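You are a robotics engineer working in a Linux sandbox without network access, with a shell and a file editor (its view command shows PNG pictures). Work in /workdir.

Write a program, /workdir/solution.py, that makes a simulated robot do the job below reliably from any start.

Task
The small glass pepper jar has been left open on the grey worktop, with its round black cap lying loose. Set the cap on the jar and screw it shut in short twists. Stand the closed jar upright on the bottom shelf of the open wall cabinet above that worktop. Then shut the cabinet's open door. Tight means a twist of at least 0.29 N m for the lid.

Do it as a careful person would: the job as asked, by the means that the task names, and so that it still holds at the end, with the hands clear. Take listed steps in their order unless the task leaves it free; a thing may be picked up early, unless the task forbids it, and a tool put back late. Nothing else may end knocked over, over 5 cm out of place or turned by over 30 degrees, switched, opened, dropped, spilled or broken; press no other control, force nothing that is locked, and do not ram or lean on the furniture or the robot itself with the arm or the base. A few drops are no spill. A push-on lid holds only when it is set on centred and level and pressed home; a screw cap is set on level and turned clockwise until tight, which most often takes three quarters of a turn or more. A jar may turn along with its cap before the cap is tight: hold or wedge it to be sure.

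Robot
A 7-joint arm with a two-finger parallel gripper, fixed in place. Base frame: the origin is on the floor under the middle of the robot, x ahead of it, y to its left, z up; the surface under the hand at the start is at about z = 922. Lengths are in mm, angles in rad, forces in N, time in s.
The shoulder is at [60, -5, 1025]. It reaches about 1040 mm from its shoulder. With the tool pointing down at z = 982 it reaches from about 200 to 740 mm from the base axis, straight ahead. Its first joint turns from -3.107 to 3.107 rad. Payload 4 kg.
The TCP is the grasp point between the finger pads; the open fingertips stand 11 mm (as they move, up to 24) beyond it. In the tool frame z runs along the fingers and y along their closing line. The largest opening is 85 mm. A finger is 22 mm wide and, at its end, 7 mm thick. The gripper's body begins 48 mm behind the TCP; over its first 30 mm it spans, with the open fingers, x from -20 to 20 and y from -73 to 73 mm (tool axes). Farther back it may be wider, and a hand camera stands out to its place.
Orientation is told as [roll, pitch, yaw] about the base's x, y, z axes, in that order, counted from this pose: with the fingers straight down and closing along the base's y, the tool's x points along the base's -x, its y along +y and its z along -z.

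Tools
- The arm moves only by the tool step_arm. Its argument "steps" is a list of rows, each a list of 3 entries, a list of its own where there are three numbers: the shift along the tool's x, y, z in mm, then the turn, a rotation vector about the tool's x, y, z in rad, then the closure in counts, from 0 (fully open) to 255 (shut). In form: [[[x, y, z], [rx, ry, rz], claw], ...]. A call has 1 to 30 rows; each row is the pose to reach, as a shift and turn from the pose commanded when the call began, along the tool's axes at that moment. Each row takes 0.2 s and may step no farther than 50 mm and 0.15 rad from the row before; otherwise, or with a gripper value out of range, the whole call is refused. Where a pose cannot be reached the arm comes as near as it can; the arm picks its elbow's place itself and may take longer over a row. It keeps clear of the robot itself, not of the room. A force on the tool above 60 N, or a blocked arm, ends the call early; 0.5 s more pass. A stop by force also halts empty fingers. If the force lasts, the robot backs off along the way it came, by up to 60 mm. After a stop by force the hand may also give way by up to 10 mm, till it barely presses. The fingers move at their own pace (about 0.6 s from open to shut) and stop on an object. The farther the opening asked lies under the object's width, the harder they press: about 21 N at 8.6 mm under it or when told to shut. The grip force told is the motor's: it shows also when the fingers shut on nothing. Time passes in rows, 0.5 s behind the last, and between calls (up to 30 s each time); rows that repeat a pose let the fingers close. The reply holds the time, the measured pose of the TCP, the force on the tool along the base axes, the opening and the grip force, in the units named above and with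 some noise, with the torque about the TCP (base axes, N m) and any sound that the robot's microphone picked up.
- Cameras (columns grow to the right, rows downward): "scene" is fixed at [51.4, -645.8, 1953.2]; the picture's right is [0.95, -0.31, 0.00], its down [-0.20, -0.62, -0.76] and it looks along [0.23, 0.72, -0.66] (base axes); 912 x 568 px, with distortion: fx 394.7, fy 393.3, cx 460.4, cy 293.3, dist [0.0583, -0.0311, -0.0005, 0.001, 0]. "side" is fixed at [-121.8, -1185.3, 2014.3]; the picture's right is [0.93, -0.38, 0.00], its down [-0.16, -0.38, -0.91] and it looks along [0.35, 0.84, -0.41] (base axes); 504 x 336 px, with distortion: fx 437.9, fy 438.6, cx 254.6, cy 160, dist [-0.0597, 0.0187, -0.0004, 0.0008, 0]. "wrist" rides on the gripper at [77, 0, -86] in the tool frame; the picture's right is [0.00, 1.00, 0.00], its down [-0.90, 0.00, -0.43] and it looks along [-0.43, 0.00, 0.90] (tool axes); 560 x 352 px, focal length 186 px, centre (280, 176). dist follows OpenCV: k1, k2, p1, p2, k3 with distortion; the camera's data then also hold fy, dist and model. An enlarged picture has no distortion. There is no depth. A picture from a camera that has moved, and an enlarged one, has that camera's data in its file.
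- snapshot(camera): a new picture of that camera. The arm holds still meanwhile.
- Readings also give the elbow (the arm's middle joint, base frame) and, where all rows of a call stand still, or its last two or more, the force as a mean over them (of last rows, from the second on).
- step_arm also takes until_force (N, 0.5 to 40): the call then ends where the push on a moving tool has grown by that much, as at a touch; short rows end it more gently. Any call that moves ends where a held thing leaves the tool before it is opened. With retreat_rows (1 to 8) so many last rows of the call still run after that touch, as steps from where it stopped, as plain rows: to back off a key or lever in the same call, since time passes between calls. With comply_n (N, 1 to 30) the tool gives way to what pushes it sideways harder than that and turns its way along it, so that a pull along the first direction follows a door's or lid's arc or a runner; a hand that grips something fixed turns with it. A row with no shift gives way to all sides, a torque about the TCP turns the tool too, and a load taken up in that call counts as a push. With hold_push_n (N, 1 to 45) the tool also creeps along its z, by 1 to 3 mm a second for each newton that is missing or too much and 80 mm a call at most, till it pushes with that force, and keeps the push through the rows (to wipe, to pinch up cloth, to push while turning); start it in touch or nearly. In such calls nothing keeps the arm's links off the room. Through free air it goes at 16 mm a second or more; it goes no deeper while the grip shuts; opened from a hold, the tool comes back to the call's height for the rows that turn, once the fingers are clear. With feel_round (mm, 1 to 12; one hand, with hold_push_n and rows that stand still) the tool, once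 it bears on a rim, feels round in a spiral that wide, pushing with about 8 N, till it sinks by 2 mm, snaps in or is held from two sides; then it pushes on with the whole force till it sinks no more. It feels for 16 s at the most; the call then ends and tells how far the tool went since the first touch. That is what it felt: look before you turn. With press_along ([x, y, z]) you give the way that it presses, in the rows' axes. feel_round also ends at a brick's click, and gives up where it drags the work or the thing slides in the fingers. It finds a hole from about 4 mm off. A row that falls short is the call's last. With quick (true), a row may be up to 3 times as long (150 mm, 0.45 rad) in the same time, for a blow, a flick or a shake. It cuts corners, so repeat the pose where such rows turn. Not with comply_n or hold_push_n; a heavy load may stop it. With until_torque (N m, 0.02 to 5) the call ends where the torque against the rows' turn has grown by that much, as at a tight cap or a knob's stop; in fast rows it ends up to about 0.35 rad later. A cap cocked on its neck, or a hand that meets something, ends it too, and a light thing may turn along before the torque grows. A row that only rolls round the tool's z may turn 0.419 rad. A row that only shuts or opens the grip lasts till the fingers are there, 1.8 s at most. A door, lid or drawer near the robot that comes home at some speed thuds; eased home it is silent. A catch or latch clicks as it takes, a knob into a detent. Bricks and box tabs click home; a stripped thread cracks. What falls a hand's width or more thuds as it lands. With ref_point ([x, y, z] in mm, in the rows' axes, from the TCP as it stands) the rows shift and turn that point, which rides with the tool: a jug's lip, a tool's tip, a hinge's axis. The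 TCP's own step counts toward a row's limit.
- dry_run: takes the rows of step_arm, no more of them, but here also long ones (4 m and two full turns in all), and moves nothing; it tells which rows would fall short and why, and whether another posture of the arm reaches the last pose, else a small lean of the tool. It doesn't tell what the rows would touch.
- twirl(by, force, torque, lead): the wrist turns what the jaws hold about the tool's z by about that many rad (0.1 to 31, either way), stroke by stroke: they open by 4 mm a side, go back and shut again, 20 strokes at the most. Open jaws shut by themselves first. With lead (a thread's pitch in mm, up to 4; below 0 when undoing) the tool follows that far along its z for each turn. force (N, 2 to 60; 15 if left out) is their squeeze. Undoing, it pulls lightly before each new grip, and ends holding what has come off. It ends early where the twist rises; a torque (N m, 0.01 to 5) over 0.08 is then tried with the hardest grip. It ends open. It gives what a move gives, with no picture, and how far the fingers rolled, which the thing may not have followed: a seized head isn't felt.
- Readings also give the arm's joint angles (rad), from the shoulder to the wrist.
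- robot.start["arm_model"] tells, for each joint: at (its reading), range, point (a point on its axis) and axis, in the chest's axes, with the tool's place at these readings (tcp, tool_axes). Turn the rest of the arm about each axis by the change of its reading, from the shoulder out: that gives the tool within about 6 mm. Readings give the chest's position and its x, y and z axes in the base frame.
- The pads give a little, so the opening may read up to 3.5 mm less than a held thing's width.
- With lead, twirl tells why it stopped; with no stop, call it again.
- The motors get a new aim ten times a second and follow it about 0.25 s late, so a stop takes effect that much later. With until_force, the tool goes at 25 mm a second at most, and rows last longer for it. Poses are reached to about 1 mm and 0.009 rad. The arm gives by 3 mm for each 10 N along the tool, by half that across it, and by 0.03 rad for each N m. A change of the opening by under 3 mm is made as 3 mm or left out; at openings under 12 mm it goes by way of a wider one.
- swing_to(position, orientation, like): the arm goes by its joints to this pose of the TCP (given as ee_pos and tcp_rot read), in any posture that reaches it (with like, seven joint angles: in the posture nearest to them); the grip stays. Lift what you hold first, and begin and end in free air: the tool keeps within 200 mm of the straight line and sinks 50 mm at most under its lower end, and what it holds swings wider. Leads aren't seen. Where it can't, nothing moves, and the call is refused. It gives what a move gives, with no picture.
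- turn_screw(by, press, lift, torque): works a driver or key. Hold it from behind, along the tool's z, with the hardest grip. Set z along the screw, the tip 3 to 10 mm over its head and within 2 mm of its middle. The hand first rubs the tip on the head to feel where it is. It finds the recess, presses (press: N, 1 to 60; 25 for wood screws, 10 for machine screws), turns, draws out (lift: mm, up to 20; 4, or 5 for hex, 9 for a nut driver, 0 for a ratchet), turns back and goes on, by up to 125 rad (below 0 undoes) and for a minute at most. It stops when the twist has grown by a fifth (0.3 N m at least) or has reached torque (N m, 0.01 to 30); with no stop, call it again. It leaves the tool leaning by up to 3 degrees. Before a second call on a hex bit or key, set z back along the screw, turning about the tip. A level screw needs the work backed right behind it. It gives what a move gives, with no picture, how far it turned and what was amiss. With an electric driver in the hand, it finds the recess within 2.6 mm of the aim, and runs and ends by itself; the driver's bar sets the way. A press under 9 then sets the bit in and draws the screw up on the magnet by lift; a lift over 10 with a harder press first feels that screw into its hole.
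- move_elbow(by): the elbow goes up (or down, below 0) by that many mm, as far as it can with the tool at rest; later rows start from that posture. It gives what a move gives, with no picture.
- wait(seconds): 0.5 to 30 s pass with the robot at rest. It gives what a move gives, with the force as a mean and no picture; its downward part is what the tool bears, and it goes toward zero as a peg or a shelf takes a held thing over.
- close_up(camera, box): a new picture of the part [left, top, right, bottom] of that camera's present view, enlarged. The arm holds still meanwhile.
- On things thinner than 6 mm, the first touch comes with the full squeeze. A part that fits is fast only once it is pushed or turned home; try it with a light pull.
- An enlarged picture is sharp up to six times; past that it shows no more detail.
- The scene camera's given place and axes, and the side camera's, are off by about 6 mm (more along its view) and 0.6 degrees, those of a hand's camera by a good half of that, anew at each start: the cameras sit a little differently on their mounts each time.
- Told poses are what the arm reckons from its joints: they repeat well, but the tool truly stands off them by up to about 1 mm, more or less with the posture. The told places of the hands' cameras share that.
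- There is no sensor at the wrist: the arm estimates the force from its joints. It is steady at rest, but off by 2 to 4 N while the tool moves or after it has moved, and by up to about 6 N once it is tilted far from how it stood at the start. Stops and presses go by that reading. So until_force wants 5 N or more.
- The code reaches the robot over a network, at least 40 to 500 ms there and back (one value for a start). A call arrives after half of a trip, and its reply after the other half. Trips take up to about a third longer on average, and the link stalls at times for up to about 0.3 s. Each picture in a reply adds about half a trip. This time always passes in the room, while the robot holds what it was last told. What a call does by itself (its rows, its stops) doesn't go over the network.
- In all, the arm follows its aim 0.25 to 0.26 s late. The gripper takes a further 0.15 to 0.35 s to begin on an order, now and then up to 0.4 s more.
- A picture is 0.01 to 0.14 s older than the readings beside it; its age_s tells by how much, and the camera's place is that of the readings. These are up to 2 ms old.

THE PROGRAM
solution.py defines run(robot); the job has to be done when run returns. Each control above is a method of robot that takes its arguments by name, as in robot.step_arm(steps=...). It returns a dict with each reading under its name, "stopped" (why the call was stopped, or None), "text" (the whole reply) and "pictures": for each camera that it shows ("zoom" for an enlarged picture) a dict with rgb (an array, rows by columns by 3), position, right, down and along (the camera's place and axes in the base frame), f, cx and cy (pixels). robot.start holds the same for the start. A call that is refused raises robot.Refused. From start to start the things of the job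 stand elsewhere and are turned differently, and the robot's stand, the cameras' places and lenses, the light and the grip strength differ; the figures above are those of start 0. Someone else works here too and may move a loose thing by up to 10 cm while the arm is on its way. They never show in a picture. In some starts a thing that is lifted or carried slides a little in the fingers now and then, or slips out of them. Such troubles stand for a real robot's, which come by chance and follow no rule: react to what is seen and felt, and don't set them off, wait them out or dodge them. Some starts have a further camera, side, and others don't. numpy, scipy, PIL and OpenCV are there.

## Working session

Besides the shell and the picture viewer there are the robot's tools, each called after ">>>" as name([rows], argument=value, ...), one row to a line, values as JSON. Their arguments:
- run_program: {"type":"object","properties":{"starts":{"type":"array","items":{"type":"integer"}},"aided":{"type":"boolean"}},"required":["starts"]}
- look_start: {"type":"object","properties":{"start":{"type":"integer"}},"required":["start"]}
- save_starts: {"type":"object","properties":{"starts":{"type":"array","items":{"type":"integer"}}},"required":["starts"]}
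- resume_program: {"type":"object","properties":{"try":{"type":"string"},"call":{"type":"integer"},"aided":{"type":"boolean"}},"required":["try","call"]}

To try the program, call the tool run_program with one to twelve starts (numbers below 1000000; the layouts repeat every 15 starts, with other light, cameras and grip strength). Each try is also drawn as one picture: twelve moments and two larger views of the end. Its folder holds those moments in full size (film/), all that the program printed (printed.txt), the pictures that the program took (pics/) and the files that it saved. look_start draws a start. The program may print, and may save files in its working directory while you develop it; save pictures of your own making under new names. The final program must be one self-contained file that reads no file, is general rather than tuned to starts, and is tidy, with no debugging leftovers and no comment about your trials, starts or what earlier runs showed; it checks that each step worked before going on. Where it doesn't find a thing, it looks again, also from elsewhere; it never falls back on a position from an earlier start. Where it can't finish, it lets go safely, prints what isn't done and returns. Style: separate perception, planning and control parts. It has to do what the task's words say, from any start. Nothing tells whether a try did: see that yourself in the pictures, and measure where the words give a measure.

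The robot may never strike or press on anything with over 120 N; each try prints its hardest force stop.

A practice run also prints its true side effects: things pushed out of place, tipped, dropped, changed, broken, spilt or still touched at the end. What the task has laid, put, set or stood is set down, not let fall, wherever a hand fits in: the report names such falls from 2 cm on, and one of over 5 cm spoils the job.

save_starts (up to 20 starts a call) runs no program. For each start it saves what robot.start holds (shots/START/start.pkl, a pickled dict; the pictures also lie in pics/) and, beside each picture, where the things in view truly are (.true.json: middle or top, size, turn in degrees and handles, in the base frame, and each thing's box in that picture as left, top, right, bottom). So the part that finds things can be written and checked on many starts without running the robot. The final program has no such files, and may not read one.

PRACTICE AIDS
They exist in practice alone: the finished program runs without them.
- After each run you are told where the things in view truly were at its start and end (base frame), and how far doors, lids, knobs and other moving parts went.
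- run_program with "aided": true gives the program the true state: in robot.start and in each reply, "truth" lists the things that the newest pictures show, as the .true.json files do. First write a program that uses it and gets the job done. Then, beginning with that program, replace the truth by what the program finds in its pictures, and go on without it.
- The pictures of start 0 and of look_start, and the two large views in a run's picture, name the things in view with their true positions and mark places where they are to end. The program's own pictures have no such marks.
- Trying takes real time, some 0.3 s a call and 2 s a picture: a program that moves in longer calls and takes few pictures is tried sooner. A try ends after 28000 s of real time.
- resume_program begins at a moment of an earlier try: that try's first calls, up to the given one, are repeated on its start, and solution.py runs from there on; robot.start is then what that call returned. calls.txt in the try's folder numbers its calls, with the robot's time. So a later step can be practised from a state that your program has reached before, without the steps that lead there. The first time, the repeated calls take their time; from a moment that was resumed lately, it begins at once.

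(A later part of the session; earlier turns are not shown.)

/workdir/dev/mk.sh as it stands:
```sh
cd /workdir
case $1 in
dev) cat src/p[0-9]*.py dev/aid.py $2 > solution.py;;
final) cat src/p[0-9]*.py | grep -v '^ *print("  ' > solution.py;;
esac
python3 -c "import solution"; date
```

>>> run_program(starts=[500,501,502,503,504,505,506,507,508,509,510,511])

```text
start 500: the program ran to its end; ended at 352 s after 217 calls; force stops 0; side effects: none; picture: runs/057_start500/film.png
truly, at the start (base frame, mm): spice jar middle [717.0, -228.0, 972.0], turned 119.0 degrees; near wall cabinet left door middle [448.0, 237.0, 1748.0], turned to 90.0 degrees (shut 0.0, open 100.0); lid middle [550.0, -100.0, 931.0], turned 0.0 degrees; near base cabinet drawer middle [612.0, -48.0, 772.0], slid to 0.0 (shut 0.0, open 360.0)
truly, at the end (base frame, mm): spice jar middle [831.0, -53.0, 1432.0], turned 128.0 degrees; near wall cabinet left door middle [734.0, -31.0, 1748.0], turned to -0.0 degrees (shut 0.0, open 100.0); lid middle [831.0, -53.0, 1477.0], turned 127.0 degrees
truly, parts that move: near wall cabinet left door turns from 0 (shut) to 100 (open) degrees: 90 at the start, 0 to 90 on the way, -0 at the end; near base cabinet drawer slides from 0 (shut) to 360 (open) mm: 0 at the start, 0 to 0 on the way, 0 at the end; impact driver chuck turns from 0 (shut) to 360 (open) degrees: 0 at the start, 0 to 0 on the way, 0 at the end; impact driver trigger slides from 0 (shut) to 7 (open) mm: -0 at the start, -0 to -0 on the way, -0 at the end; impact driver direction switch turns from 0 (shut) to 50 (open) degrees: 0 at the start, 0 to 0 on the way, 0 at the end
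The job is done.

start 501: the program ran to its end; ended at 402 s after 217 calls; force stops 0; side effects: none; picture: runs/057_start501/film.png
truly, at the start (base frame, mm): spice jar middle [800.0, -206.0, 972.0], turned -114.0 degrees; near wall cabinet left door middle [498.0, 187.0, 1748.0], turned to 90.0 degrees (shut 0.0, open 100.0); lid middle [600.0, -150.0, 931.0], turned 0.0 degrees; near base cabinet drawer middle [662.0, -98.0, 772.0], slid to 0.0 (shut 0.0, open 360.0)
truly, at the end (base frame, mm): spice jar middle [877.0, -95.0, 1432.0], turned -104.0 degrees; near wall cabinet left door middle [784.0, -81.0, 1748.0], turned to -0.0 degrees (shut 0.0, open 100.0); lid middle [877.0, -95.0, 1477.0], turned 134.0 degrees
truly, parts that move: near wall cabinet left door turns from 0 (shut) to 100 (open) degrees: 90 at the start, -0 to 90 on the way, -0 at the end; near base cabinet drawer slides from 0 (shut) to 360 (open) mm: 0 at the start, 0 to 0 on the way, 0 at the end; impact driver chuck turns from 0 (shut) to 360 (open) degrees: 0 at the start, 0 to 0 on the way, 0 at the end; impact driver trigger slides from 0 (shut) to 7 (open) mm: -0 at the start, -0 to -0 on the way, -0 at the end; screw organiser lid turns from 0 (shut) to 100 (open) degrees: -0 at the start, -0 to -0 on the way, -0 at the end
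The job is done.

start 502: the program ran to its end; ended at 358 s after 212 calls; force stops 0; side effects: none; picture: runs/057_start502/film.png
truly, at the start (base frame, mm): spice jar middle [578.0, -199.0, 972.0], turned 141.0 degrees; near wall cabinet left door middle [448.0, 237.0, 1748.0], turned to 90.0 degrees (shut 0.0, open 100.0); lid middle [550.0, -100.0, 931.0], turned 0.0 degrees; near base cabinet drawer middle [612.0, -48.0, 772.0], slid to 0.0 (shut 0.0, open 360.0)
truly, at the end (base frame, mm): spice jar middle [828.0, -42.0, 1432.0], turned 162.0 degrees; near wall cabinet left door middle [734.0, -31.0, 1748.0], turned to -0.0 degrees (shut 0.0, open 100.0); lid middle [828.0, -42.0, 1477.0], turned 133.0 degrees
truly, parts that move: near wall cabinet left door turns from 0 (shut) to 100 (open) degrees: 90 at the start, -0 to 90 on the way, -0 at the end; near base cabinet drawer slides from 0 (shut) to 360 (open) mm: 0 at the start, 0 to 0 on the way, 0 at the end
The job is done.

start 503: the program ran to its end; ended at 350 s after 212 calls; force stops 0; side effects: none; picture: runs/057_start503/film.png
truly, at the start (base frame, mm): spice jar middle [689.0, -47.0, 972.0], turned -90.0 degrees; near wall cabinet left door middle [448.0, 337.0, 1748.0], turned to 90.0 degrees (shut 0.0, open 100.0); lid middle [550.0, 0.0, 931.0], turned 0.0 degrees; near base cabinet drawer middle [612.0, 52.0, 772.0], slid to 0.0 (shut 0.0, open 360.0)
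truly, at the end (base frame, mm): spice jar middle [826.0, 55.0, 1432.0], turned -75.0 degrees; near wall cabinet left door middle [734.0, 69.0, 1748.0], turned to -0.0 degrees (shut 0.0, open 100.0); lid middle [826.0, 55.0, 1477.0], turned 134.0 degrees
truly, parts that move: near wall cabinet left door turns from 0 (shut) to 100 (open) degrees: 90 at the start, -0 to 90 on the way, -0 at the end; near base cabinet drawer slides from 0 (shut) to 360 (open) mm: 0 at the start, 0 to 0 on the way, 0 at the end
The job is done.

start 504: the program ran to its end; ended at 385 s after 213 calls; force stops 0; side effects: none; picture: runs/057_start504/film.png
truly, at the start (base frame, mm): spice jar middle [787.0, -158.0, 972.0], turned -120.0 degrees; near wall cabinet left door middle [448.0, 237.0, 1748.0], turned to 90.0 degrees (shut 0.0, open 100.0); lid middle [550.0, -100.0, 931.0], turned 0.0 degrees; near base cabinet drawer middle [612.0, -48.0, 772.0], slid to 0.0 (shut 0.0, open 360.0)
truly, at the end (base frame, mm): spice jar middle [829.0, -48.0, 1432.0], turned -108.0 degrees; near wall cabinet left door middle [734.0, -31.0, 1748.0], turned to -0.0 degrees (shut 0.0, open 100.0); lid middle [829.0, -48.0, 1477.0], turned 133.0 degrees; tall glass middle [984.0, -38.0, 1457.0], turned -110.0 degrees
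truly, parts that move: near wall cabinet left door turns from 0 (shut) to 100 (open) degrees: 90 at the start, 0 to 90 on the way, -0 at the end; near base cabinet drawer slides from 0 (shut) to 360 (open) mm: 0 at the start, 0 to 0 on the way, 0 at the end; impact driver chuck turns from 0 (shut) to 360 (open) degrees: 0 at the start, 0 to 0 on the way, 0 at the end
The job is done.

start 505: the program ran to its end; ended at 351 s after 217 calls; force stops 0; side effects: none; picture: runs/057_start505/film.png
truly, at the start (base frame, mm): spice jar middle [590.0, -315.0, 972.0], turned 143.0 degrees; near wall cabinet left door middle [448.0, 237.0, 1748.0], turned to 90.0 degrees (shut 0.0, open 100.0); lid middle [550.0, -100.0, 931.0], turned 0.0 degrees; near base cabinet drawer middle [612.0, -48.0, 772.0], slid to 0.0 (shut 0.0, open 360.0)
truly, at the end (base frame, mm): spice jar middle [830.0, -54.0, 1432.0], turned 166.0 degrees; near wall cabinet left door middle [734.0, -31.0, 1748.0], turned to -0.0 degrees (shut 0.0, open 100.0); lid middle [830.0, -54.0, 1477.0], turned 130.0 degrees; tall glass middle [984.0, -38.0, 1457.0], turned -110.0 degrees
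truly, parts that move: near wall cabinet left door turns from 0 (shut) to 100 (open) degrees: 90 at the start, -0 to 90 on the way, -0 at the end; near base cabinet drawer slides from 0 (shut) to 360 (open) mm: 0 at the start, 0 to 0 on the way, 0 at the end; impact driver chuck turns from 0 (shut) to 360 (open) degrees: 0 at the start, 0 to 0 on the way, 0 at the end; impact driver trigger slides from 0 (shut) to 7 (open) mm: -0 at the start, -0 to -0 on the way, -0 at the end
The job is done.

start 506: the program ran to its end; ended at 396 s after 216 calls; force stops 0; side effects: none; picture: runs/057_start506/film.png
truly, at the start (base frame, mm): spice jar middle [651.0, -155.0, 972.0], turned -127.0 degrees; near wall cabinet left door middle [448.0, 237.0, 1748.0], turned to 90.0 degrees (shut 0.0, open 100.0); lid middle [550.0, -100.0, 931.0], turned 0.0 degrees; near base cabinet drawer middle [612.0, -48.0, 772.0], slid to 0.0 (shut 0.0, open 360.0)
truly, at the end (base frame, mm): spice jar middle [823.0, -52.0, 1432.0], turned -117.0 degrees; near wall cabinet left door middle [734.0, -31.0, 1748.0], turned to -0.0 degrees (shut 0.0, open 100.0); lid middle [823.0, -52.0, 1477.0], turned 129.0 degrees; egg cup middle [928.0, -181.0, 1413.0], turned -69.0 degrees; tall glass middle [984.0, -38.0, 1457.0], turned -110.0 degrees
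truly, parts that move: near wall cabinet left door turns from 0 (shut) to 100 (open) degrees: 90 at the start, -0 to 90 on the way, -0 at the end; near base cabinet drawer slides from 0 (shut) to 360 (open) mm: 0 at the start, 0 to 0 on the way, 0 at the end
The job is done.

start 507: the program ran to its end; ended at 375 s after 217 calls; force stops 0; side effects: none; picture: runs/057_start507/film.png
truly, at the start (base frame, mm): spice jar middle [566.0, -532.0, 972.0], turned 67.0 degrees; near wall cabinet bottom shelf top [523.0, -747.0, 1382.0], turned -135.0 degrees; near wall cabinet left door middle [591.0, -43.0, 1748.0], turned to 90.0 degrees (shut 0.0, open 100.0); lid middle [424.0, -354.0, 931.0], turned -45.0 degrees; range oven dial middle [596.0, 101.0, 852.0], turned to 0.0 degrees (shut 0.0, open 260.0)
truly, at the end (base frame, mm): spice jar middle [658.0, -513.0, 1432.0], turned 66.0 degrees; near wall cabinet bottom shelf top [523.0, -747.0, 1382.0], turned -135.0 degrees; near wall cabinet left door middle [603.0, -434.0, 1748.0], turned to -0.0 degrees (shut 0.0, open 100.0); lid middle [658.0, -513.0, 1476.0], turned 68.0 degrees; egg cup middle [634.0, -678.0, 1413.0], turned -114.0 degrees; mug middle [558.0, -811.0, 1429.0], turned -136.0 degrees; tall glass middle [775.0, -617.0, 1457.0], turned -155.0 degrees
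truly, parts that move: near wall cabinet left door turns from 0 (shut) to 100 (open) degrees: 90 at the start, -0 to 90 on the way, -0 at the end; range oven dial turns from 0 (shut) to 260 (open) degrees: 0 at the start, 0 to 0 on the way, 0 at the end; near base cabinet drawer slides from 0 (shut) to 360 (open) mm: 0 at the start, 0 to 0 on the way, 0 at the end; impact driver chuck turns from 0 (shut) to 360 (open) degrees: 0 at the start, 0 to 0 on the way, 0 at the end
The job is done.

start 508: the program ran to its end; ended at 373 s after 214 calls; force stops 0; side effects: none; picture: runs/057_start508/film.png
truly, at the start (base frame, mm): spice jar middle [627.0, -355.0, 972.0], turned 54.0 degrees; near wall cabinet left door middle [448.0, 237.0, 1748.0], turned to 90.0 degrees (shut 0.0, open 100.0); lid middle [550.0, -100.0, 931.0], turned 0.0 degrees; near base cabinet drawer middle [612.0, -48.0, 772.0], slid to 0.0 (shut 0.0, open 360.0)
truly, at the end (base frame, mm): spice jar middle [830.0, -50.0, 1432.0], turned 84.0 degrees; near wall cabinet left door middle [734.0, -31.0, 1748.0], turned to -0.0 degrees (shut 0.0, open 100.0); lid middle [830.0, -50.0, 1477.0], turned 132.0 degrees; egg cup middle [928.0, -181.0, 1413.0], turned -69.0 degrees; tall glass middle [984.0, -38.0, 1457.0], turned -110.0 degrees
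truly, parts that move: near wall cabinet left door turns from 0 (shut) to 100 (open) degrees: 90 at the start, 0 to 90 on the way, -0 at the end; near base cabinet drawer slides from 0 (shut) to 360 (open) mm: 0 at the start, 0 to 0 on the way, 0 at the end; impact driver chuck turns from 0 (shut) to 360 (open) degrees: 0 at the start, 0 to 0 on the way, 0 at the end; impact driver trigger slides from 0 (shut) to 7 (open) mm: -0 at the start, -0 to -0 on the way, -0 at the end; impact driver direction switch turns from 0 (shut) to 50 (open) degrees: 0 at the start, 0 to 0 on the way, 0 at the end
The job is done.

start 509: the program ran to its end; ended at 414 s after 210 calls; force stops 0; side effects: none; picture: runs/057_start509/film.png
truly, at the start (base frame, mm): spice jar middle [581.0, -282.0, 972.0], turned 179.0 degrees; near wall cabinet left door middle [448.0, 237.0, 1748.0], turned to 90.0 degrees (shut 0.0, open 100.0); lid middle [550.0, -100.0, 931.0], turned 0.0 degrees; near base cabinet drawer middle [612.0, -48.0, 772.0], slid to 0.0 (shut 0.0, open 360.0)
truly, at the end (base frame, mm): spice jar middle [824.0, -40.0, 1432.0], turned -154.0 degrees; near wall cabinet left door middle [734.0, -31.0, 1748.0], turned to -0.0 degrees (shut 0.0, open 100.0); lid middle [824.0, -40.0, 1477.0], turned 132.0 degrees; tall glass middle [984.0, -38.0, 1457.0], turned -110.0 degrees
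truly, parts that move: near wall cabinet left door turns from 0 (shut) to 100 (open) degrees: 90 at the start, -0 to 90 on the way, -0 at the end; near base cabinet drawer slides from 0 (shut) to 360 (open) mm: 0 at the start, 0 to 0 on the way, 0 at the end
The job is done.

start 510: the program ran to its end; ended at 449 s after 228 calls; force stops 0; side effects: none; picture: runs/057_start510/film.png
truly, at the start (base frame, mm): spice jar middle [615.0, -54.0, 972.0], turned -155.0 degrees; near wall cabinet bottom shelf top [898.0, -308.0, 1382.0], turned -90.0 degrees; near wall cabinet left door middle [448.0, 237.0, 1748.0], turned to 90.0 degrees (shut 0.0, open 100.0); lid middle [550.0, -100.0, 931.0], turned 0.0 degrees; near base cabinet drawer middle [612.0, -48.0, 772.0], slid to 0.0 (shut 0.0, open 360.0)
truly, at the end (base frame, mm): spice jar middle [827.0, -55.0, 1432.0], turned -157.0 degrees; near wall cabinet left door middle [734.0, -31.0, 1748.0], turned to -0.0 degrees (shut 0.0, open 100.0); lid middle [827.0, -55.0, 1477.0], turned 119.0 degrees
truly, parts that move: near wall cabinet left door turns from 0 (shut) to 100 (open) degrees: 90 at the start, -0 to 90 on the way, -0 at the end; near base cabinet drawer slides from 0 (shut) to 360 (open) mm: 0 at the start, 0 to 0 on the way, 0 at the end; range oven dial turns from 0 (shut) to 260 (open) degrees: 0 at the start, 0 to 0 on the way, 0 at the end
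The job is done.

start 511: the program ran to its end; ended at 406 s after 221 calls; force stops 0; side effects: none; picture: runs/057_start511/film.png
truly, at the start (base frame, mm): spice jar middle [709.0, -438.0, 972.0], turned -138.0 degrees; near wall cabinet bottom shelf top [948.0, -358.0, 1382.0], turned -90.0 degrees; near wall cabinet left door middle [498.0, 187.0, 1748.0], turned to 90.0 degrees (shut 0.0, open 100.0); lid middle [600.0, -150.0, 931.0], turned 0.0 degrees; range oven dial middle [400.0, 293.0, 852.0], turned to 0.0 degrees (shut 0.0, open 260.0); near base cabinet drawer middle [662.0, -98.0, 772.0], slid to 0.0 (shut 0.0, open 360.0)
truly, at the end (base frame, mm): spice jar middle [877.0, -98.0, 1432.0], turned -107.0 degrees; near wall cabinet left door middle [784.0, -81.0, 1748.0], turned to -0.0 degrees (shut 0.0, open 100.0); lid middle [877.0, -98.0, 1477.0], turned 142.0 degrees
truly, parts that move: near wall cabinet left door turns from 0 (shut) to 100 (open) degrees: 90 at the start, -0 to 93.4 on the way, -0 at the end; range oven dial turns from 0 (shut) to 260 (open) degrees: 0 at the start, 0 to 0 on the way, 0 at the end; near base cabinet drawer slides from 0 (shut) to 360 (open) mm: 0 at the start, 0 to 0 on the way, 0 at the end; impact driver chuck turns from 0 (shut) to 360 (open) degrees: 0 at the start, 0 to 0 on the way, 0 at the end; impact driver trigger slides from 0 (shut) to 7 (open) mm: -0 at the start, -0 to -0 on the way, -0 at the end
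Trouble: stopped in row 15: the arm was blocked (upper arm on something outside); the commanded pose is now the measured one
The job is done.
```

```bash
cd /workdir; cat runs/057_start511/printed.txt; tail -32 runs/057_start511/calls.txt | tr '\n' ';'; ls runs/057_start511/film runs/057_start511/pics | tail -30 | tr '\n' ' '; bash dev/mk.sh dev
```

```text
Trouble: stopped in row 15: the arm was blocked (upper arm on something outside); the commanded pose is now the measured one
The job is done.
188 319.9 s snapshot;189 321.2 s step_arm;190 323.4 s step_arm;191 323.6 s snapshot;192 324.0 s snapshot;193 326.3 s step_arm;194 331.9 s swing_to;195 334.6 s swing_to;196 337.0 s swing_to;197 339.6 s swing_to;198 341.9 s swing_to;199 345.8 s swing_to;200 347.3 s swing_to;201 351.9 s move_elbow;202 359.4 s step_arm;203 361.4 s step_arm;204 363.0 s step_arm;205 363.2 s snapshot;206 363.6 s snapshot;207 365.9 s step_arm;208 370.0 s swing_to;209 371.8 s swing_to;210 374.0 s move_elbow;211 379.5 s step_arm;212 382.3 s step_arm;213 383.8 s step_arm;214 389.4 s step_arm;215 395.0 s step_arm;216 400.6 s step_arm;217 404.4 s step_arm;218 406.0 s step_arm;219 406.2 s snapshot;140_wrist.json 140_wrist.png 141_zoom.json 141_zoom.png 161_wrist.json 161_wrist.png 162_zoom.json 162_zoom.png 181_wrist.json 181_wrist.png 182_zoom.json 182_zoom.png 208_wrist.json 208_wrist.png 210_wrist.json 210_wrist.png 211_zoom.json 211_zoom.png 223_wrist.json 223_wrist.png 226_scene.json 226_scene.png 227_side.json 227_side.png 244_scene.json 244_scene.png 245_side.json 245_side.png 260_wrist.json 260_wrist.png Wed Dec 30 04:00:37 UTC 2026
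```

View /workdir/runs/057_start511/film.png

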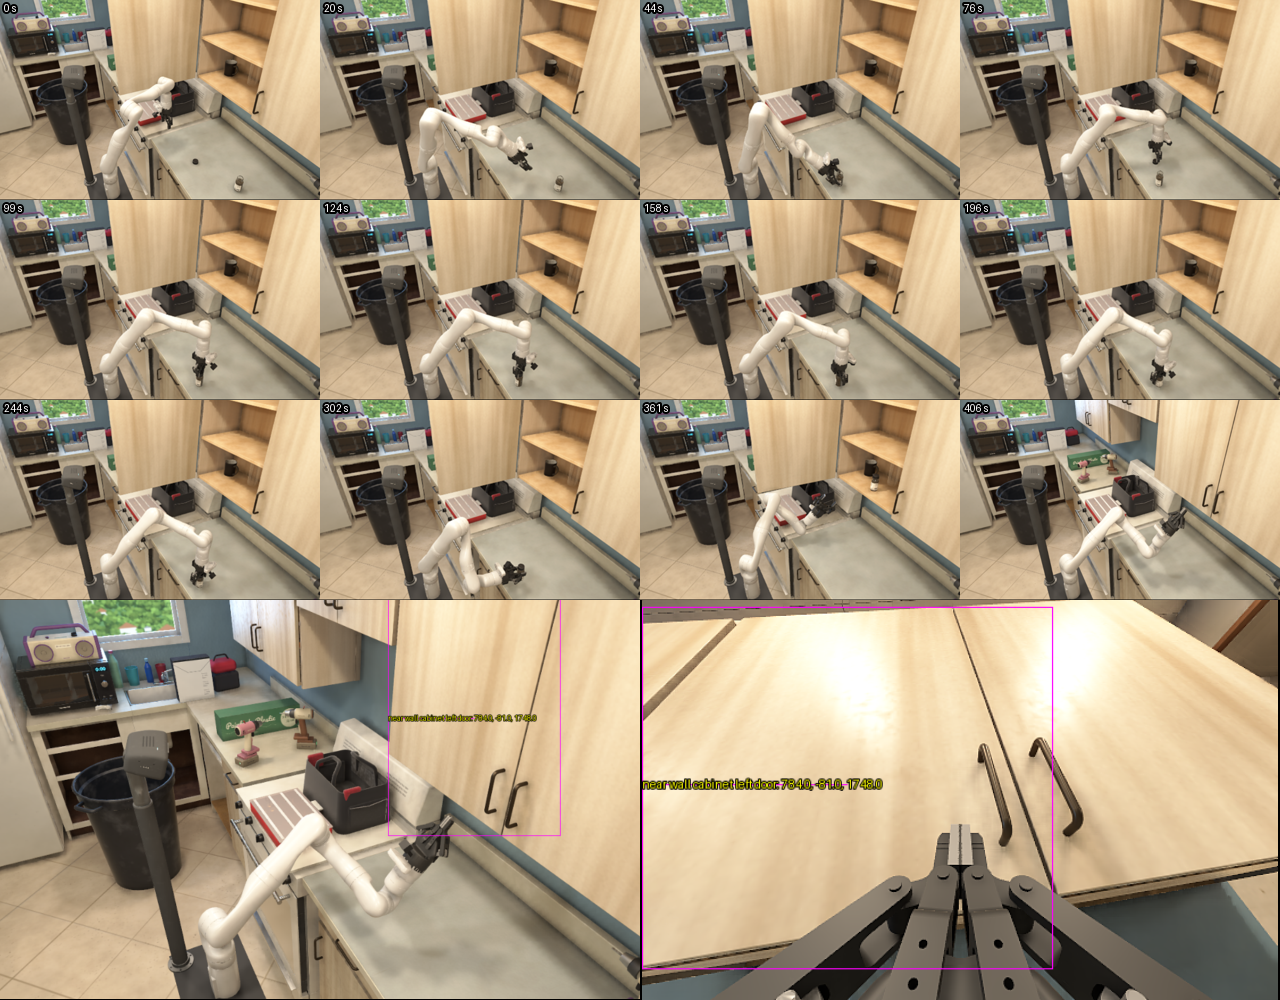

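```bash
cd /workdir && ls && ls runs | tail -30 && wc -l src/* && cat dev/mk.sh
```

```text
dev
pics
runs
shots
solution.py
src
start0
work
054_start412
054_start413
054_start414
054_start415
055_start414
055_start415
055_start416
055_start417
055_start418
055_start419
055_start423
055_start424
056_start417
056_start418
056_start425
056_start426
056_start427
056_start429
057_start500
057_start501
057_start502
057_start503
057_start504
057_start505
057_start506
057_start507
057_start508
057_start509
057_start510
057_start511
  122 src/p0_common.py
   82 src/p1a_view.py
  102 src/p1b_kitchen.py
  137 src/p1c_things.py
  184 src/p1d_eyes.py
  457 src/p2_planning.py
  136 src/p3_control.py
  410 src/p4_job.py
 1630 total
cd /workdir
case $1 in
dev) cat src/p[0-9]*.py dev/aid.py $2 > solution.py;;
final) cat src/p[0-9]*.py | grep -v '^ *print("  ' > solution.py;;
esac
python3 -c "import solution"; date
```

```bash
cd /workdir && cat src/p2_planning.py
```

```text
# ======================================================================================
# Planning
# ======================================================================================

# Boxes (x0, x1, y0, y1, z0, z1) in the kitchen frame.
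FURNITURE = np.array([
    [WORKTOP_FRONT, 300, WORKTOP_RIGHT, WORKTOP_LEFT, 0, WORKTOP_Z],
    [280, 400, -1500, 1200, 0, 2400],                    # wall
    [-450, 300, 8, 800, 0, 940],                         # range
    [-370, 300, 170, 800, 0, 990],                       # what lies on it
    [-100, 300, 170, 800, 0, 1240],
    [190, 300, 8, 800, 0, 1170],                         # its back panel
    [110, 300, -1100, -760, 0, 1210],                    # far corner of the worktop
    [-2000, 300, -2000, 2000, 0, 905],                   # all that stands on the floor
    [20, 300, -556, 0, CABINET_Z, SHELF_Z],              # bottom shelf
    [190, 300, -556, 0, SHELF_Z, 1540],                  # crockery at its back
    [20, 300, -556, 0, 1630, DOOR_TOP],                  # upper shelves
    [0, 300, -18, 0, CABINET_Z, DOOR_TOP],               # left side
    [0, 300, -1120, -556, CABINET_Z, DOOR_TOP],          # right half
    [-38, 0, -605, -575, 1425, 1560],                    # its handle
    [-10, 300, 0, 800, 1650, DOOR_TOP],                  # cabinet over the range
], float)

# Boxes in the coordinates of door_points: the leaf and its handle.
DOOR = np.array([[0, DOOR_WIDTH, -DOOR_THICKNESS, 0, CABINET_Z, DOOR_TOP],
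                 [505, 530, 0, 40, 1422, 1555]], float)

# Boxes in the base frame: the robot's camera mast, its head, and the unseen room behind.
STAND = np.array([[-60, -15, 135, 175, 700, 1520],
                  [-65, 35, 105, 190, 1520, 1600],
                  [-2000, -350, -2000, 2000, 0, 2400]], float)

# Spheres (x, y, z, radius) in the tool frame that cover the hand and the open fingers.
HAND = np.array([[0, 0, -255, 50], [0, 0, -205, 50], [0, 0, -160, 52], [0, 0, -118, 48],
                 [0, 0, -82, 42], [60, 25, -165, 36], [60, -25, -165, 36], [77, 0, -95, 32],
                 [-42, 0, -110, 22], [0, 48, -62, 30], [0, -48, -62, 30]], float)
FINGERS = np.array([[0, 52, -25, 20], [0, -52, -25, 20], [0, 47, 0, 16], [0, -47, 0, 16]], float)


def box_distance(points, boxes):
    """Distance from each point to the nearest box, below zero inside one."""
    gap = np.maximum(boxes[:, 0::2] - points[..., None, :], points[..., None, :] - boxes[:, 1::2])
    return (np.linalg.norm(np.maximum(gap, 0), axis=-1) + np.minimum(gap.max(-1), 0)).min(-1)


class Kinematics:
    """The arm's chain of joints. All methods take an array of postures, one to a row."""

    def __init__(self, start):
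        model, chest = start["arm_model"], np.array(start["chest position"])
        self.zero, self.limits = np.array(model["at"]), np.array(model["range"])
        self.points = np.array(model["point"]) + chest
        self.axes = np.array(model["axis"]) / np.linalg.norm(model["axis"], axis=1)[:, None]
        self.tcp = np.array(model["tcp"]) + chest
        self.tool = Rotation.from_matrix(np.array(model["tool_axes"]).T).as_matrix()
        self.shoulder = np.array([*self.points[0, :2], self.points[1, 2]])

    def forward(self, q):
        """The tool's place and orientation, and a point and the axis of each joint."""
        rot, shift = np.tile(np.eye(3), (len(q), 1, 1)), np.zeros((len(q), 3))
        points, axes = [], []
        for i, (point, axis) in enumerate(zip(self.points, self.axes)):
            points.append(rot @ point + shift)
            axes.append(rot @ axis)
            rot = rot @ turn(np.outer(q[:, i] - self.zero[i], axis))
            shift = points[-1] - rot @ point
        return rot @ self.tcp + shift, rot @ self.tool, np.stack(points, 1), np.stack(axes, 1)

    def pose(self, posture):
        pos, rot, _, _ = self.forward(posture[None])
        return Pose(pos[0], rot[0])

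    def joints(self, posture):
        """The places of the shoulder, the elbow, the wrist and the tool."""
        pos, _, points, _ = self.forward(posture[None])
        return np.vstack([points[0, [1, 3, 5]], pos])

    def solve(self, q, pose, rounds, elbow_rise=None):
        """Bring postures to a pose by the least joint motion; also tells which got there.

        With elbow_rise, each round also raises the elbows by that much.
        """
        for _ in range(rounds):
            pos, rot, points, axes = self.forward(q)
            spin = Rotation.from_matrix(pose.rot @ rot.transpose(0, 2, 1)).as_rotvec()
            error = np.hstack([(pose.pos - pos) / 1000, spin])
            jacobian = np.concatenate([np.cross(axes, pos[:, None] - points) / 1000, axes], 2)
            if elbow_rise is not None:
                lever = np.cross(axes, points[:, 3:4] - points)[..., 2:] / 1000
                jacobian = np.concatenate([jacobian, lever * (np.arange(7) < 3)[:, None]], 2)
                error = np.column_stack([error, elbow_rise / 1000])
            normal = jacobian.transpose(0, 2, 1) @ jacobian + 1e-5 * np.eye(error.shape[1])
            change = (jacobian @ np.linalg.solve(normal, error[..., None]))[..., 0]
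            q = q + change / np.maximum(1, np.abs(change).max(1, keepdims=True) / 0.4)
        return q, np.linalg.norm(error[:, :6], axis=1) < 2e-3

    def freedom(self, q):
        """How far the joints are from their limits, and the elbow from being stretched out."""
        ends = np.minimum(q - self.limits[:, 0], self.limits[:, 1] - q).min(1)
        return np.minimum(ends, q[:, 3] - 0.25)

    def elbow_room(self, q):
        """swing_to keeps to a given posture only if its elbow is high: how much higher it is.

        An elbow that leans to the left has to be almost as high as it can get.
        """
        pos, _, points, _ = self.forward(q)
        axis, elbow = points[:, 5] - points[:, 1], points[:, 3] - points[:, 1]
        axis /= np.linalg.norm(axis, axis=1, keepdims=True)
        spoke = elbow - axis * (elbow * axis).sum(1, keepdims=True)
        sag = np.linalg.norm(spoke, axis=1) * np.linalg.norm(axis[:, :2], axis=1) - spoke[:, 2]
        left = np.cross(axis, spoke)[:, 2] > 0
        room = points[:, 3, 2] - np.maximum(pos[:, 2] - 85, self.shoulder[2] + 135)
        return np.minimum(room, np.where(left, 20 - sag, np.inf))


class Planner:
    """Chooses postures and routes that keep the arm clear of the room."""

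    def __init__(self, kinematics, kitchen):
        self.arm, self.kitchen = kinematics, kitchen
        self.random = np.random.default_rng(0)
        self.worktop_empty = False

    def clearance(self, q, door=None, things=None):
        """Least gap of the links and of the hand.

        At work, things lists (place, radius, height) of what is to be kept clear of, and the
        fingers are left out. On the way, the arm stays above all that may stand on the worktop.
        """
        pos, rot, points, _ = self.arm.forward(q)
        shoulder, elbow, wrist = points[:, 1], points[:, 3], points[:, 5]
        links = [shoulder + k * (elbow - shoulder) for k in (0.4, 0.55, 0.7, 0.85, 1.0)]
        links += [elbow + k * (wrist - elbow) for k in (0.2, 0.4, 0.6, 0.8, 1.0)]
        hand = np.vstack([HAND, FINGERS]) if things is None else HAND
        centres = np.concatenate([np.stack(links, 1),
                                  pos[:, None] + hand[:, :3] @ rot.transpose(0, 2, 1)], 1)
        radii = np.r_[50, 50, 50, 55, 65, 55, 48, 48, 50, 55, hand[:, 3]]
        inside = self.kitchen.from_base(centres)
        door_axes = door_points(self.kitchen.door if door is None else door, np.eye(3))
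        gaps = np.minimum(box_distance(inside, FURNITURE), box_distance(centres, STAND))
        gaps = np.minimum(gaps, box_distance(inside @ door_axes.T, DOOR))
        if things is None and not self.worktop_empty:
            gaps = np.minimum(gaps, box_distance(inside, FURNITURE[:1] + [30, 0, 0, -60, 0, 95]))
        for place, radius, height in things or ():
            aside = np.linalg.norm(centres[..., :2] - place[:2], axis=-1) - radius
            above = centres[..., 2] - WORKTOP_Z - height
            gaps = np.minimum(gaps, np.hypot(np.maximum(aside, 0), np.maximum(above, 0)))
        column = np.stack([shoulder - k * UP for k in (0, 70, 140)] + links[:2], 1)
        to_column = np.linalg.norm(centres[:, len(links):, None] - column[:, None], axis=-1).min(-1)
        gaps[:, len(links):] = np.minimum(gaps[:, len(links):], to_column - 75)
        gaps -= radii
        return gaps[:, :len(links)].min(1), gaps[:, len(links):].min(1)

    def ease(self, q, door=None, things=()):
        """1 where there is ample room, 0 at a collision or a joint's end."""
        links, hand = self.clearance(q, door, things)
        return np.minimum(np.min([links / 50, hand / 8, self.arm.freedom(q) / 0.25], axis=0), 1)

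    def rehearse(self, q, poses, things=(), doors=None):
        """Follow straight lines through the poses as step_arm does, from each posture.

        Gives the least ease on the way, and the last postures.
        """
        ease = np.ones(len(q))
        for i, goal in enumerate(poses):
            door = None if doors is None else doors[i]
            for pose in straight_line(poses[max(i - 1, 0)], goal, 40, 0.2):
                q, reached = self.arm.solve(q, pose, 3)
                ease = np.minimum(ease, np.where(reached, self.ease(q, door, things), -1))
        return ease, q

    def raise_elbow(self, q, pose, things=()):
        """Postures at the same pose that a swing can end in, and the least ease between."""
        rise, ease = np.maximum(-self.arm.elbow_room(q), 0), np.ones(len(q))
        for _ in range(8 if rise.any() else 0):
            q, _ = self.arm.solve(q, pose, 1, rise / 8)
            q, _ = self.arm.solve(q, pose, 1)
            ease = np.minimum(ease, self.ease(q, None, things))
        return q, np.where(self.arm.elbow_room(q) > -10, ease, -1)

    def postures(self, pose, now):
        """A spread of postures that put the tool at the pose."""
        azimuth = bearing(pose.pos - 300 * pose.rot[:, 2] - self.arm.shoulder)
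        swivel = np.repeat(np.linspace(-1.8, 1.8, 19), 3)
        seeds = np.zeros((len(swivel), 7))
        seeds[:, 0], seeds[:, 1], seeds[:, 2] = azimuth + swivel, 0.3 + 0.3 * swivel ** 2, swivel
        seeds[:, 3], seeds[:, 5] = 1.6, np.tile([1.2, -1.0, -0.3], 19)
        q, reached = self.arm.solve(np.vstack([seeds, now]), pose, 25)
        q = (q[reached] + np.pi) % (2 * np.pi) - np.pi
        flipped = q * [1, 1, 1, 1, 1, -1, 1] - np.pi * np.sign(q) * [0, 0, 0, 0, 1, 0, 1]
        q = np.vstack([q, flipped])
        return q[self.arm.freedom(q) > 0]

    def best_posture(self, poses, now, things=(), doors=None):
        """The posture at the first pose from which the others are best followed, and its ease."""
        q = self.postures(poses[0], now)
        if not len(q):
            return None, -1.0
        ease, _ = self.rehearse(q, poses, things, doors)
        ease = np.minimum(ease, self.raise_elbow(q, poses[0], things)[1])
        leans_back, low_elbow = q[:, 1] < 0, self.arm.elbow_room(q) < 0
        awkward = np.abs(q[:, [2, 4, 6]]).sum(1) + 2 * leans_back + 3 * low_elbow
        best = np.argmax(ease - 0.03 * np.abs(q - now).max(1) - 0.02 * awkward)
        return q[best], float(ease[best])

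    def choose(self, options, now, things=(), doors=None):
        """The first list of poses that is followed with ease, else the best, and its posture."""
        best = None, None, 0.1
        for poses in options:
            posture, ease = self.best_posture(poses, now, things, doors)
            if ease > best[2] + 0.05:
                best = poses, posture, ease
            if ease > 0.8:
                break
        if best[0] is None:
            raise Trouble("the arm cannot get there")
        return best[:2]

    def route(self, start, goal):
        """Postures between which the arm can swing by its joints, ending at the goal."""
        ends = np.array([start, goal])

        def room(q):
            return np.array([np.minimum(*self.clearance(q)), self.arm.elbow_room(q) + 30])

        room_at_ends = room(ends)[:, None]

        def clear(q):
            """Less room is asked near the ends of the way, if they have less themselves."""
            asked = room_at_ends - 3 + 50 * cdist(q[:, :6], ends[:, :6], "chebyshev")
            return (room(q) >= np.minimum(asked.min(2), 30)).all(0)

        def free(a, b):
            return clear(np.linspace(a, b, int(np.abs(b - a).max() / 0.03) + 2)).all()

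        if free(start, goal):
            return [goal]
        found, random = [], self.random
        for spread in (0.4, 0.5, 0.6, 0.7, 0.8, 0.6, 0.8, 1.0):
            share = random.uniform(-0.2, 1.1, (2000, 1)) + random.normal(0, 0.2, (2000, 7))
            nodes = start + np.clip(share, 0, 1) * (goal - start)
            nodes += random.normal(0, spread, nodes.shape) * random.random((2000, 1))
            nodes = nodes[clear(nodes) & (self.arm.freedom(nodes) > 0.05)]
            path = self._shortest_path(np.vstack([ends, nodes]), clear, free)
            if path is not None:
                found.append(self._without_detours(path, free))
            if len(found) == 3:
                break
        if not found:
            raise Trouble("no free way for the arm")
        return min(found, key=lambda path: np.abs(np.diff([start] + path, axis=0))[:, :6].sum())

    def _shortest_path(self, nodes, clear, free):
        """From the first node to the second, moving elbow, wrist and tool as little as can be."""
        pos, _, points, _ = self.arm.forward(nodes)
        marks = np.hstack([pos / 2, points[:, 3], points[:, 5], 150 * nodes])
        lengths = cdist(marks, marks)
        nearest = np.argsort(lengths, axis=1)[:, 1:11]
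        linked = np.zeros(lengths.shape, bool)
        for column in nearest.T:
            linked[np.arange(len(nodes)), column] = clear((nodes + nodes[column]) / 2)
        linked[:2] = lengths[:2] < 300
        lengths *= linked | linked.T
        for _ in range(100):
            _, before = dijkstra(csr_matrix(lengths), indices=1, return_predecessors=True)
            if before[0] < 0:
                break
            path = [0]
            while path[-1] != 1:
                path.append(before[path[-1]])
            blocked = [(a, b) for a, b in zip(path, path[1:]) if not free(nodes[a], nodes[b])]
            if not blocked:
                return nodes[path]
            for a, b in blocked:
                lengths[a, b] = lengths[b, a] = 0
        return None

    @staticmethod
    def _without_detours(path, free):
        short, i = [], 0
        while i < len(path) - 1:
            i = next(j for j in range(len(path) - 1, i, -1) if j == i + 1 or free(path[i], path[j]))
            short.append(path[i])
        return short


GRIP_HEIGHT, HIGH_GRIP = 62.0, 70.0
HOVER = 85.0
RIM_Z = WORKTOP_Z + JAR_HEIGHT
SURVEYS = [(-430, 0.95), (-230, 1.2), (-630, 1.2), (-560, 0.7), (-280, 0.7)]


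def in_parts(route):
    """The postures along a route, after its first, at most about a radian apart."""
    for start, end in zip(route, route[1:]):
        count = int(np.abs((end - start) * [1, 1, 1, 1, 1, 1, 0.5]).max()) + 1
        yield from np.linspace(start, end, count + 1)[1:]


def survey_pose(kitchen, y, dip):
    """Where the wrist camera overlooks the worktop around this distance from the hinge."""
    return Pose(kitchen.to_base([-335, y, 1200]), tool_rot(kitchen.yaw, dip))


def side_approach(place, azimuth, dip, height=GRIP_HEIGHT):
    """Three poses that lead to a grip on a standing jar: from above, before it, at it."""
    grip = Pose(at_height(place, WORKTOP_Z + height), tool_rot(azimuth, dip))
    before = shifted(grip, -75 * heading(azimuth) + 25 * UP)
    return [shifted(before, 95 * UP), before, grip]


def working_room(planner, places, cap):
    """How well a jar at these places can be capped from above: a gap in mm, below 0 if not.

    The elbow, about midway to the jar, needs room to sway toward the open door during a twist.
    """
    x, y, _ = planner.kitchen.from_base(np.c_[places, np.zeros(len(places))]).T
    shoulder_y = planner.kitchen.from_base(planner.arm.shoulder)[1]
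    reach = np.linalg.norm(places - planner.arm.shoulder[:2], axis=1)
    gaps = [reach - 460, 585 - reach, x - WORKTOP_FRONT - 50, -110 - x, -150 - y,
            -530 - shoulder_y - y]
    if cap is not None:
        gaps.append(np.linalg.norm(places - cap, axis=1) - 105)
    return np.min(gaps, axis=0)


def work_spots(planner, jar, cap):
    """Places for capping the jar, first those that it gets to by a short way past the cap."""
    grid = np.mgrid[WORKTOP_FRONT:0:15, -800:-100:15].reshape(2, -1).T
    spots = planner.kitchen.to_base(np.c_[grid, np.zeros(len(grid))])[:, :2]
    room = working_room(planner, spots, cap)
    way = spots - jar
    length = np.linalg.norm(way, axis=1)
    cost = length - 4 * np.minimum(room, 30)
    if cap is not None:
        share = np.clip(way @ (cap - jar) / np.maximum(length, 1) ** 2, 0, 1)
        passing = np.linalg.norm(jar + share[:, None] * way - cap, axis=1)
        cost += 20 * np.maximum(min(70, np.linalg.norm(cap - jar) - 1) - passing, 0)
    return spots[room > 8][np.argsort(cost[room > 8])]


def carry_options(planner, jar, spots):
    """Ways to take the jar by its side and bring it to one of the spots."""
    radial = bearing(jar - planner.arm.shoulder[:2])
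    for spot in spots[:12:4]:
        swing = bearing(spot - planner.arm.shoulder[:2]) - radial
        for dip in (0.7, 0.5, 0.3):
            for aside in (0, -0.4, 0.4):
                yield (side_approach(jar, radial + aside, dip)
                       + side_approach(spot, radial + aside + swing, dip)[::-1])


def lying_options(planner, jar, yaw, spot):
    """Ways to take the lying jar: from above, at it, and away with it.

    A hand that leans toward the cap can stand it up. Failing that, a hand that is slanted
    outward reaches farther, and lays it down again at the spot.
    """
    middle, there = at_height(jar, WORKTOP_Z + 27), at_height(spot, WORKTOP_Z + 27)
    distance = np.linalg.norm(there - middle)
    slant = UP + 0.5 * (there - middle) / max(distance, 80)
    place = middle + (HIGH_GRIP - CLOSED_HEIGHT / 2) * heading(yaw)
    for lean in (0.25, 0.12, 0.03):
        grip = Pose(place, tool_rot(yaw, np.pi / 2 + lean))
        yield [shifted(grip, 120 * slant), grip, shifted(grip, 160 * slant)]
    radial = bearing(jar - planner.arm.shoulder[:2])
    aside = (yaw - radial + np.pi / 2) % np.pi - np.pi / 2
    for dip in (1.2, 1.0, 0.85) if distance > 40 else ():
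        rot = tool_rot(radial + aside - np.clip(aside, -0.4, 0.4), dip)
        yield [Pose(place, rot)
               for place in (middle + 120 * slant, middle, there + 25 * UP, there + 120 * UP)]


def standing_options(planner, spots, dip):
    """Ways to bring the jar that was taken lying down on a spot, and to leave it there."""
    for spot in spots[:12:4]:
        for aside in (0.8, -0.8, 0.5, -0.5):
            azimuth = bearing(spot - planner.arm.shoulder[:2]) + aside
            stand, *retreat = side_approach(spot, azimuth, dip, HIGH_GRIP)[::-1]
            yield [shifted(stand, 140 * UP), shifted(stand, 25 * UP), stand, *retreat]


def shelf_poses(kitchen, dip):
    """Three poses that bring the jar to its place on the shelf: before it, over it, at it."""
    stand = Pose(kitchen.to_base(SHELF_PLACE + GRIP_HEIGHT * UP), tool_rot(kitchen.yaw, dip))
    over = shifted(stand, 25 * UP)
    return [shifted(over, -170 * heading(kitchen.yaw)), over, stand]


def shelving_options(planner, jar):
    """Ways to take the closed jar by its side and stand it on the shelf."""
    for aside in (0, 0.3, -0.3, 0.6, -0.6, 0.8, -0.8, 1.0, -1.0):
        for dip in (0.2, 0.15):
            approach = side_approach(jar, bearing(jar - planner.arm.shoulder[:2]) + aside, dip)
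            yield approach + [shifted(approach[-1], 60 * UP)] + shelf_poses(planner.kitchen, dip)


def hooking_poses(neck, azimuth, mouth_in_hand):
    """Poses that hook the low edge of the tilted cap over the neck and then level the cap.

    The neck nests in the cap's skirt, which centres the light jar.
    """
    ahead_above_tilt = [(4, 8, .2), (4, 3, .2), (4, .7, .2), (4, .7, .2), (2, .7, .2), (0, .7, .2),
                        (-2, .7, .2), (-3.5, .5, .2), (-3.5, -.5, .2), (-3.5, -2, .2),
                        (-3.5, -2.5, .16), (-3.5, -3, .11), (-3, -4, .06), (-2.5, -4.5, .02),
                        (-1.5, -5, 0), (0, -6, 0)]
    poses = []
    for ahead, above, tilt in ahead_above_tilt:
        rot = tool_rot(azimuth, np.pi / 2 + tilt)
        mouth = at_height(neck, WORKTOP_Z + JAR_HEIGHT + above) + ahead * heading(azimuth)
        poses.append(Pose(mouth - rot @ mouth_in_hand, rot))
    return poses


def door_pose(kitchen, angle, gap, reach):
    """Fingers up, their tips this far off the door's outer face, just over its lower edge.

    They start at this reach from the hinge, and slide outward as the door shuts.
    """
    along, out, _ = door_points(angle, np.eye(3))
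    shut = np.clip(1 - angle / (np.pi / 2), 0, 1)
    z = UP - (0.1 + 0.55 * shut) * out + (0.05 + 0.1 * shut) * along
    z /= np.linalg.norm(z)
    x = out - (out @ z) * z
    x /= np.linalg.norm(x)
    corner = door_points(angle, [reach + (460 - reach) * shut ** 3, gap, CABINET_Z + 30])
    return Pose(kitchen.to_base(corner + 11 * x - 22 * z),
                kitchen.rot @ np.column_stack([x, np.cross(z, x), z]))


def door_path(kitchen, angles, reach, from_inside):
    """Poses that come up from under the open door to its outer face and follow it shut.

    From inside, they begin over the worktop, so that the arm passes the door in a straight move.
    """
    beside = door_pose(kitchen, angles[0], 50, reach)
    rot = turn(0.68 * kitchen.rot @ door_points(angles[0], [0, 1, 0])) @ beside.rot
    under = Pose(at_height(beside.pos + 285 * (rot[:, 2] - beside.rot[:, 2]), CABINET_Z - 48), rot)
    inside = Pose(kitchen.to_base([-60, -400, CABINET_Z - 58]), turn(-0.8 * UP) @ rot)
    return ([inside if from_inside else under, under, beside]
            + [door_pose(kitchen, angle, 0, reach) for angle in angles])


def way_out(kitchen, pose):
    """Poses that take the empty hand from its work to where the arm can swing."""
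    inside = kitchen.from_base(pose.pos)
    if pose.rot[2, 2] > 0.5:
        return [shifted(pose, 60 * pose.rot[:, 0] - 20 * UP)]
    if inside[2] > CABINET_Z and inside[0] > -90:
        return [shifted(pose, (-90 - inside[0]) * heading(kitchen.yaw) + 10 * UP)]
    if inside[2] < RIM_Z + HOVER - 5:
        back = shifted(pose, -75 * pose.rot[:, 2] + 10 * UP)
        return [back, shifted(back, max(RIM_Z + HOVER - back.pos[2], 0) * UP)]
    return []
```

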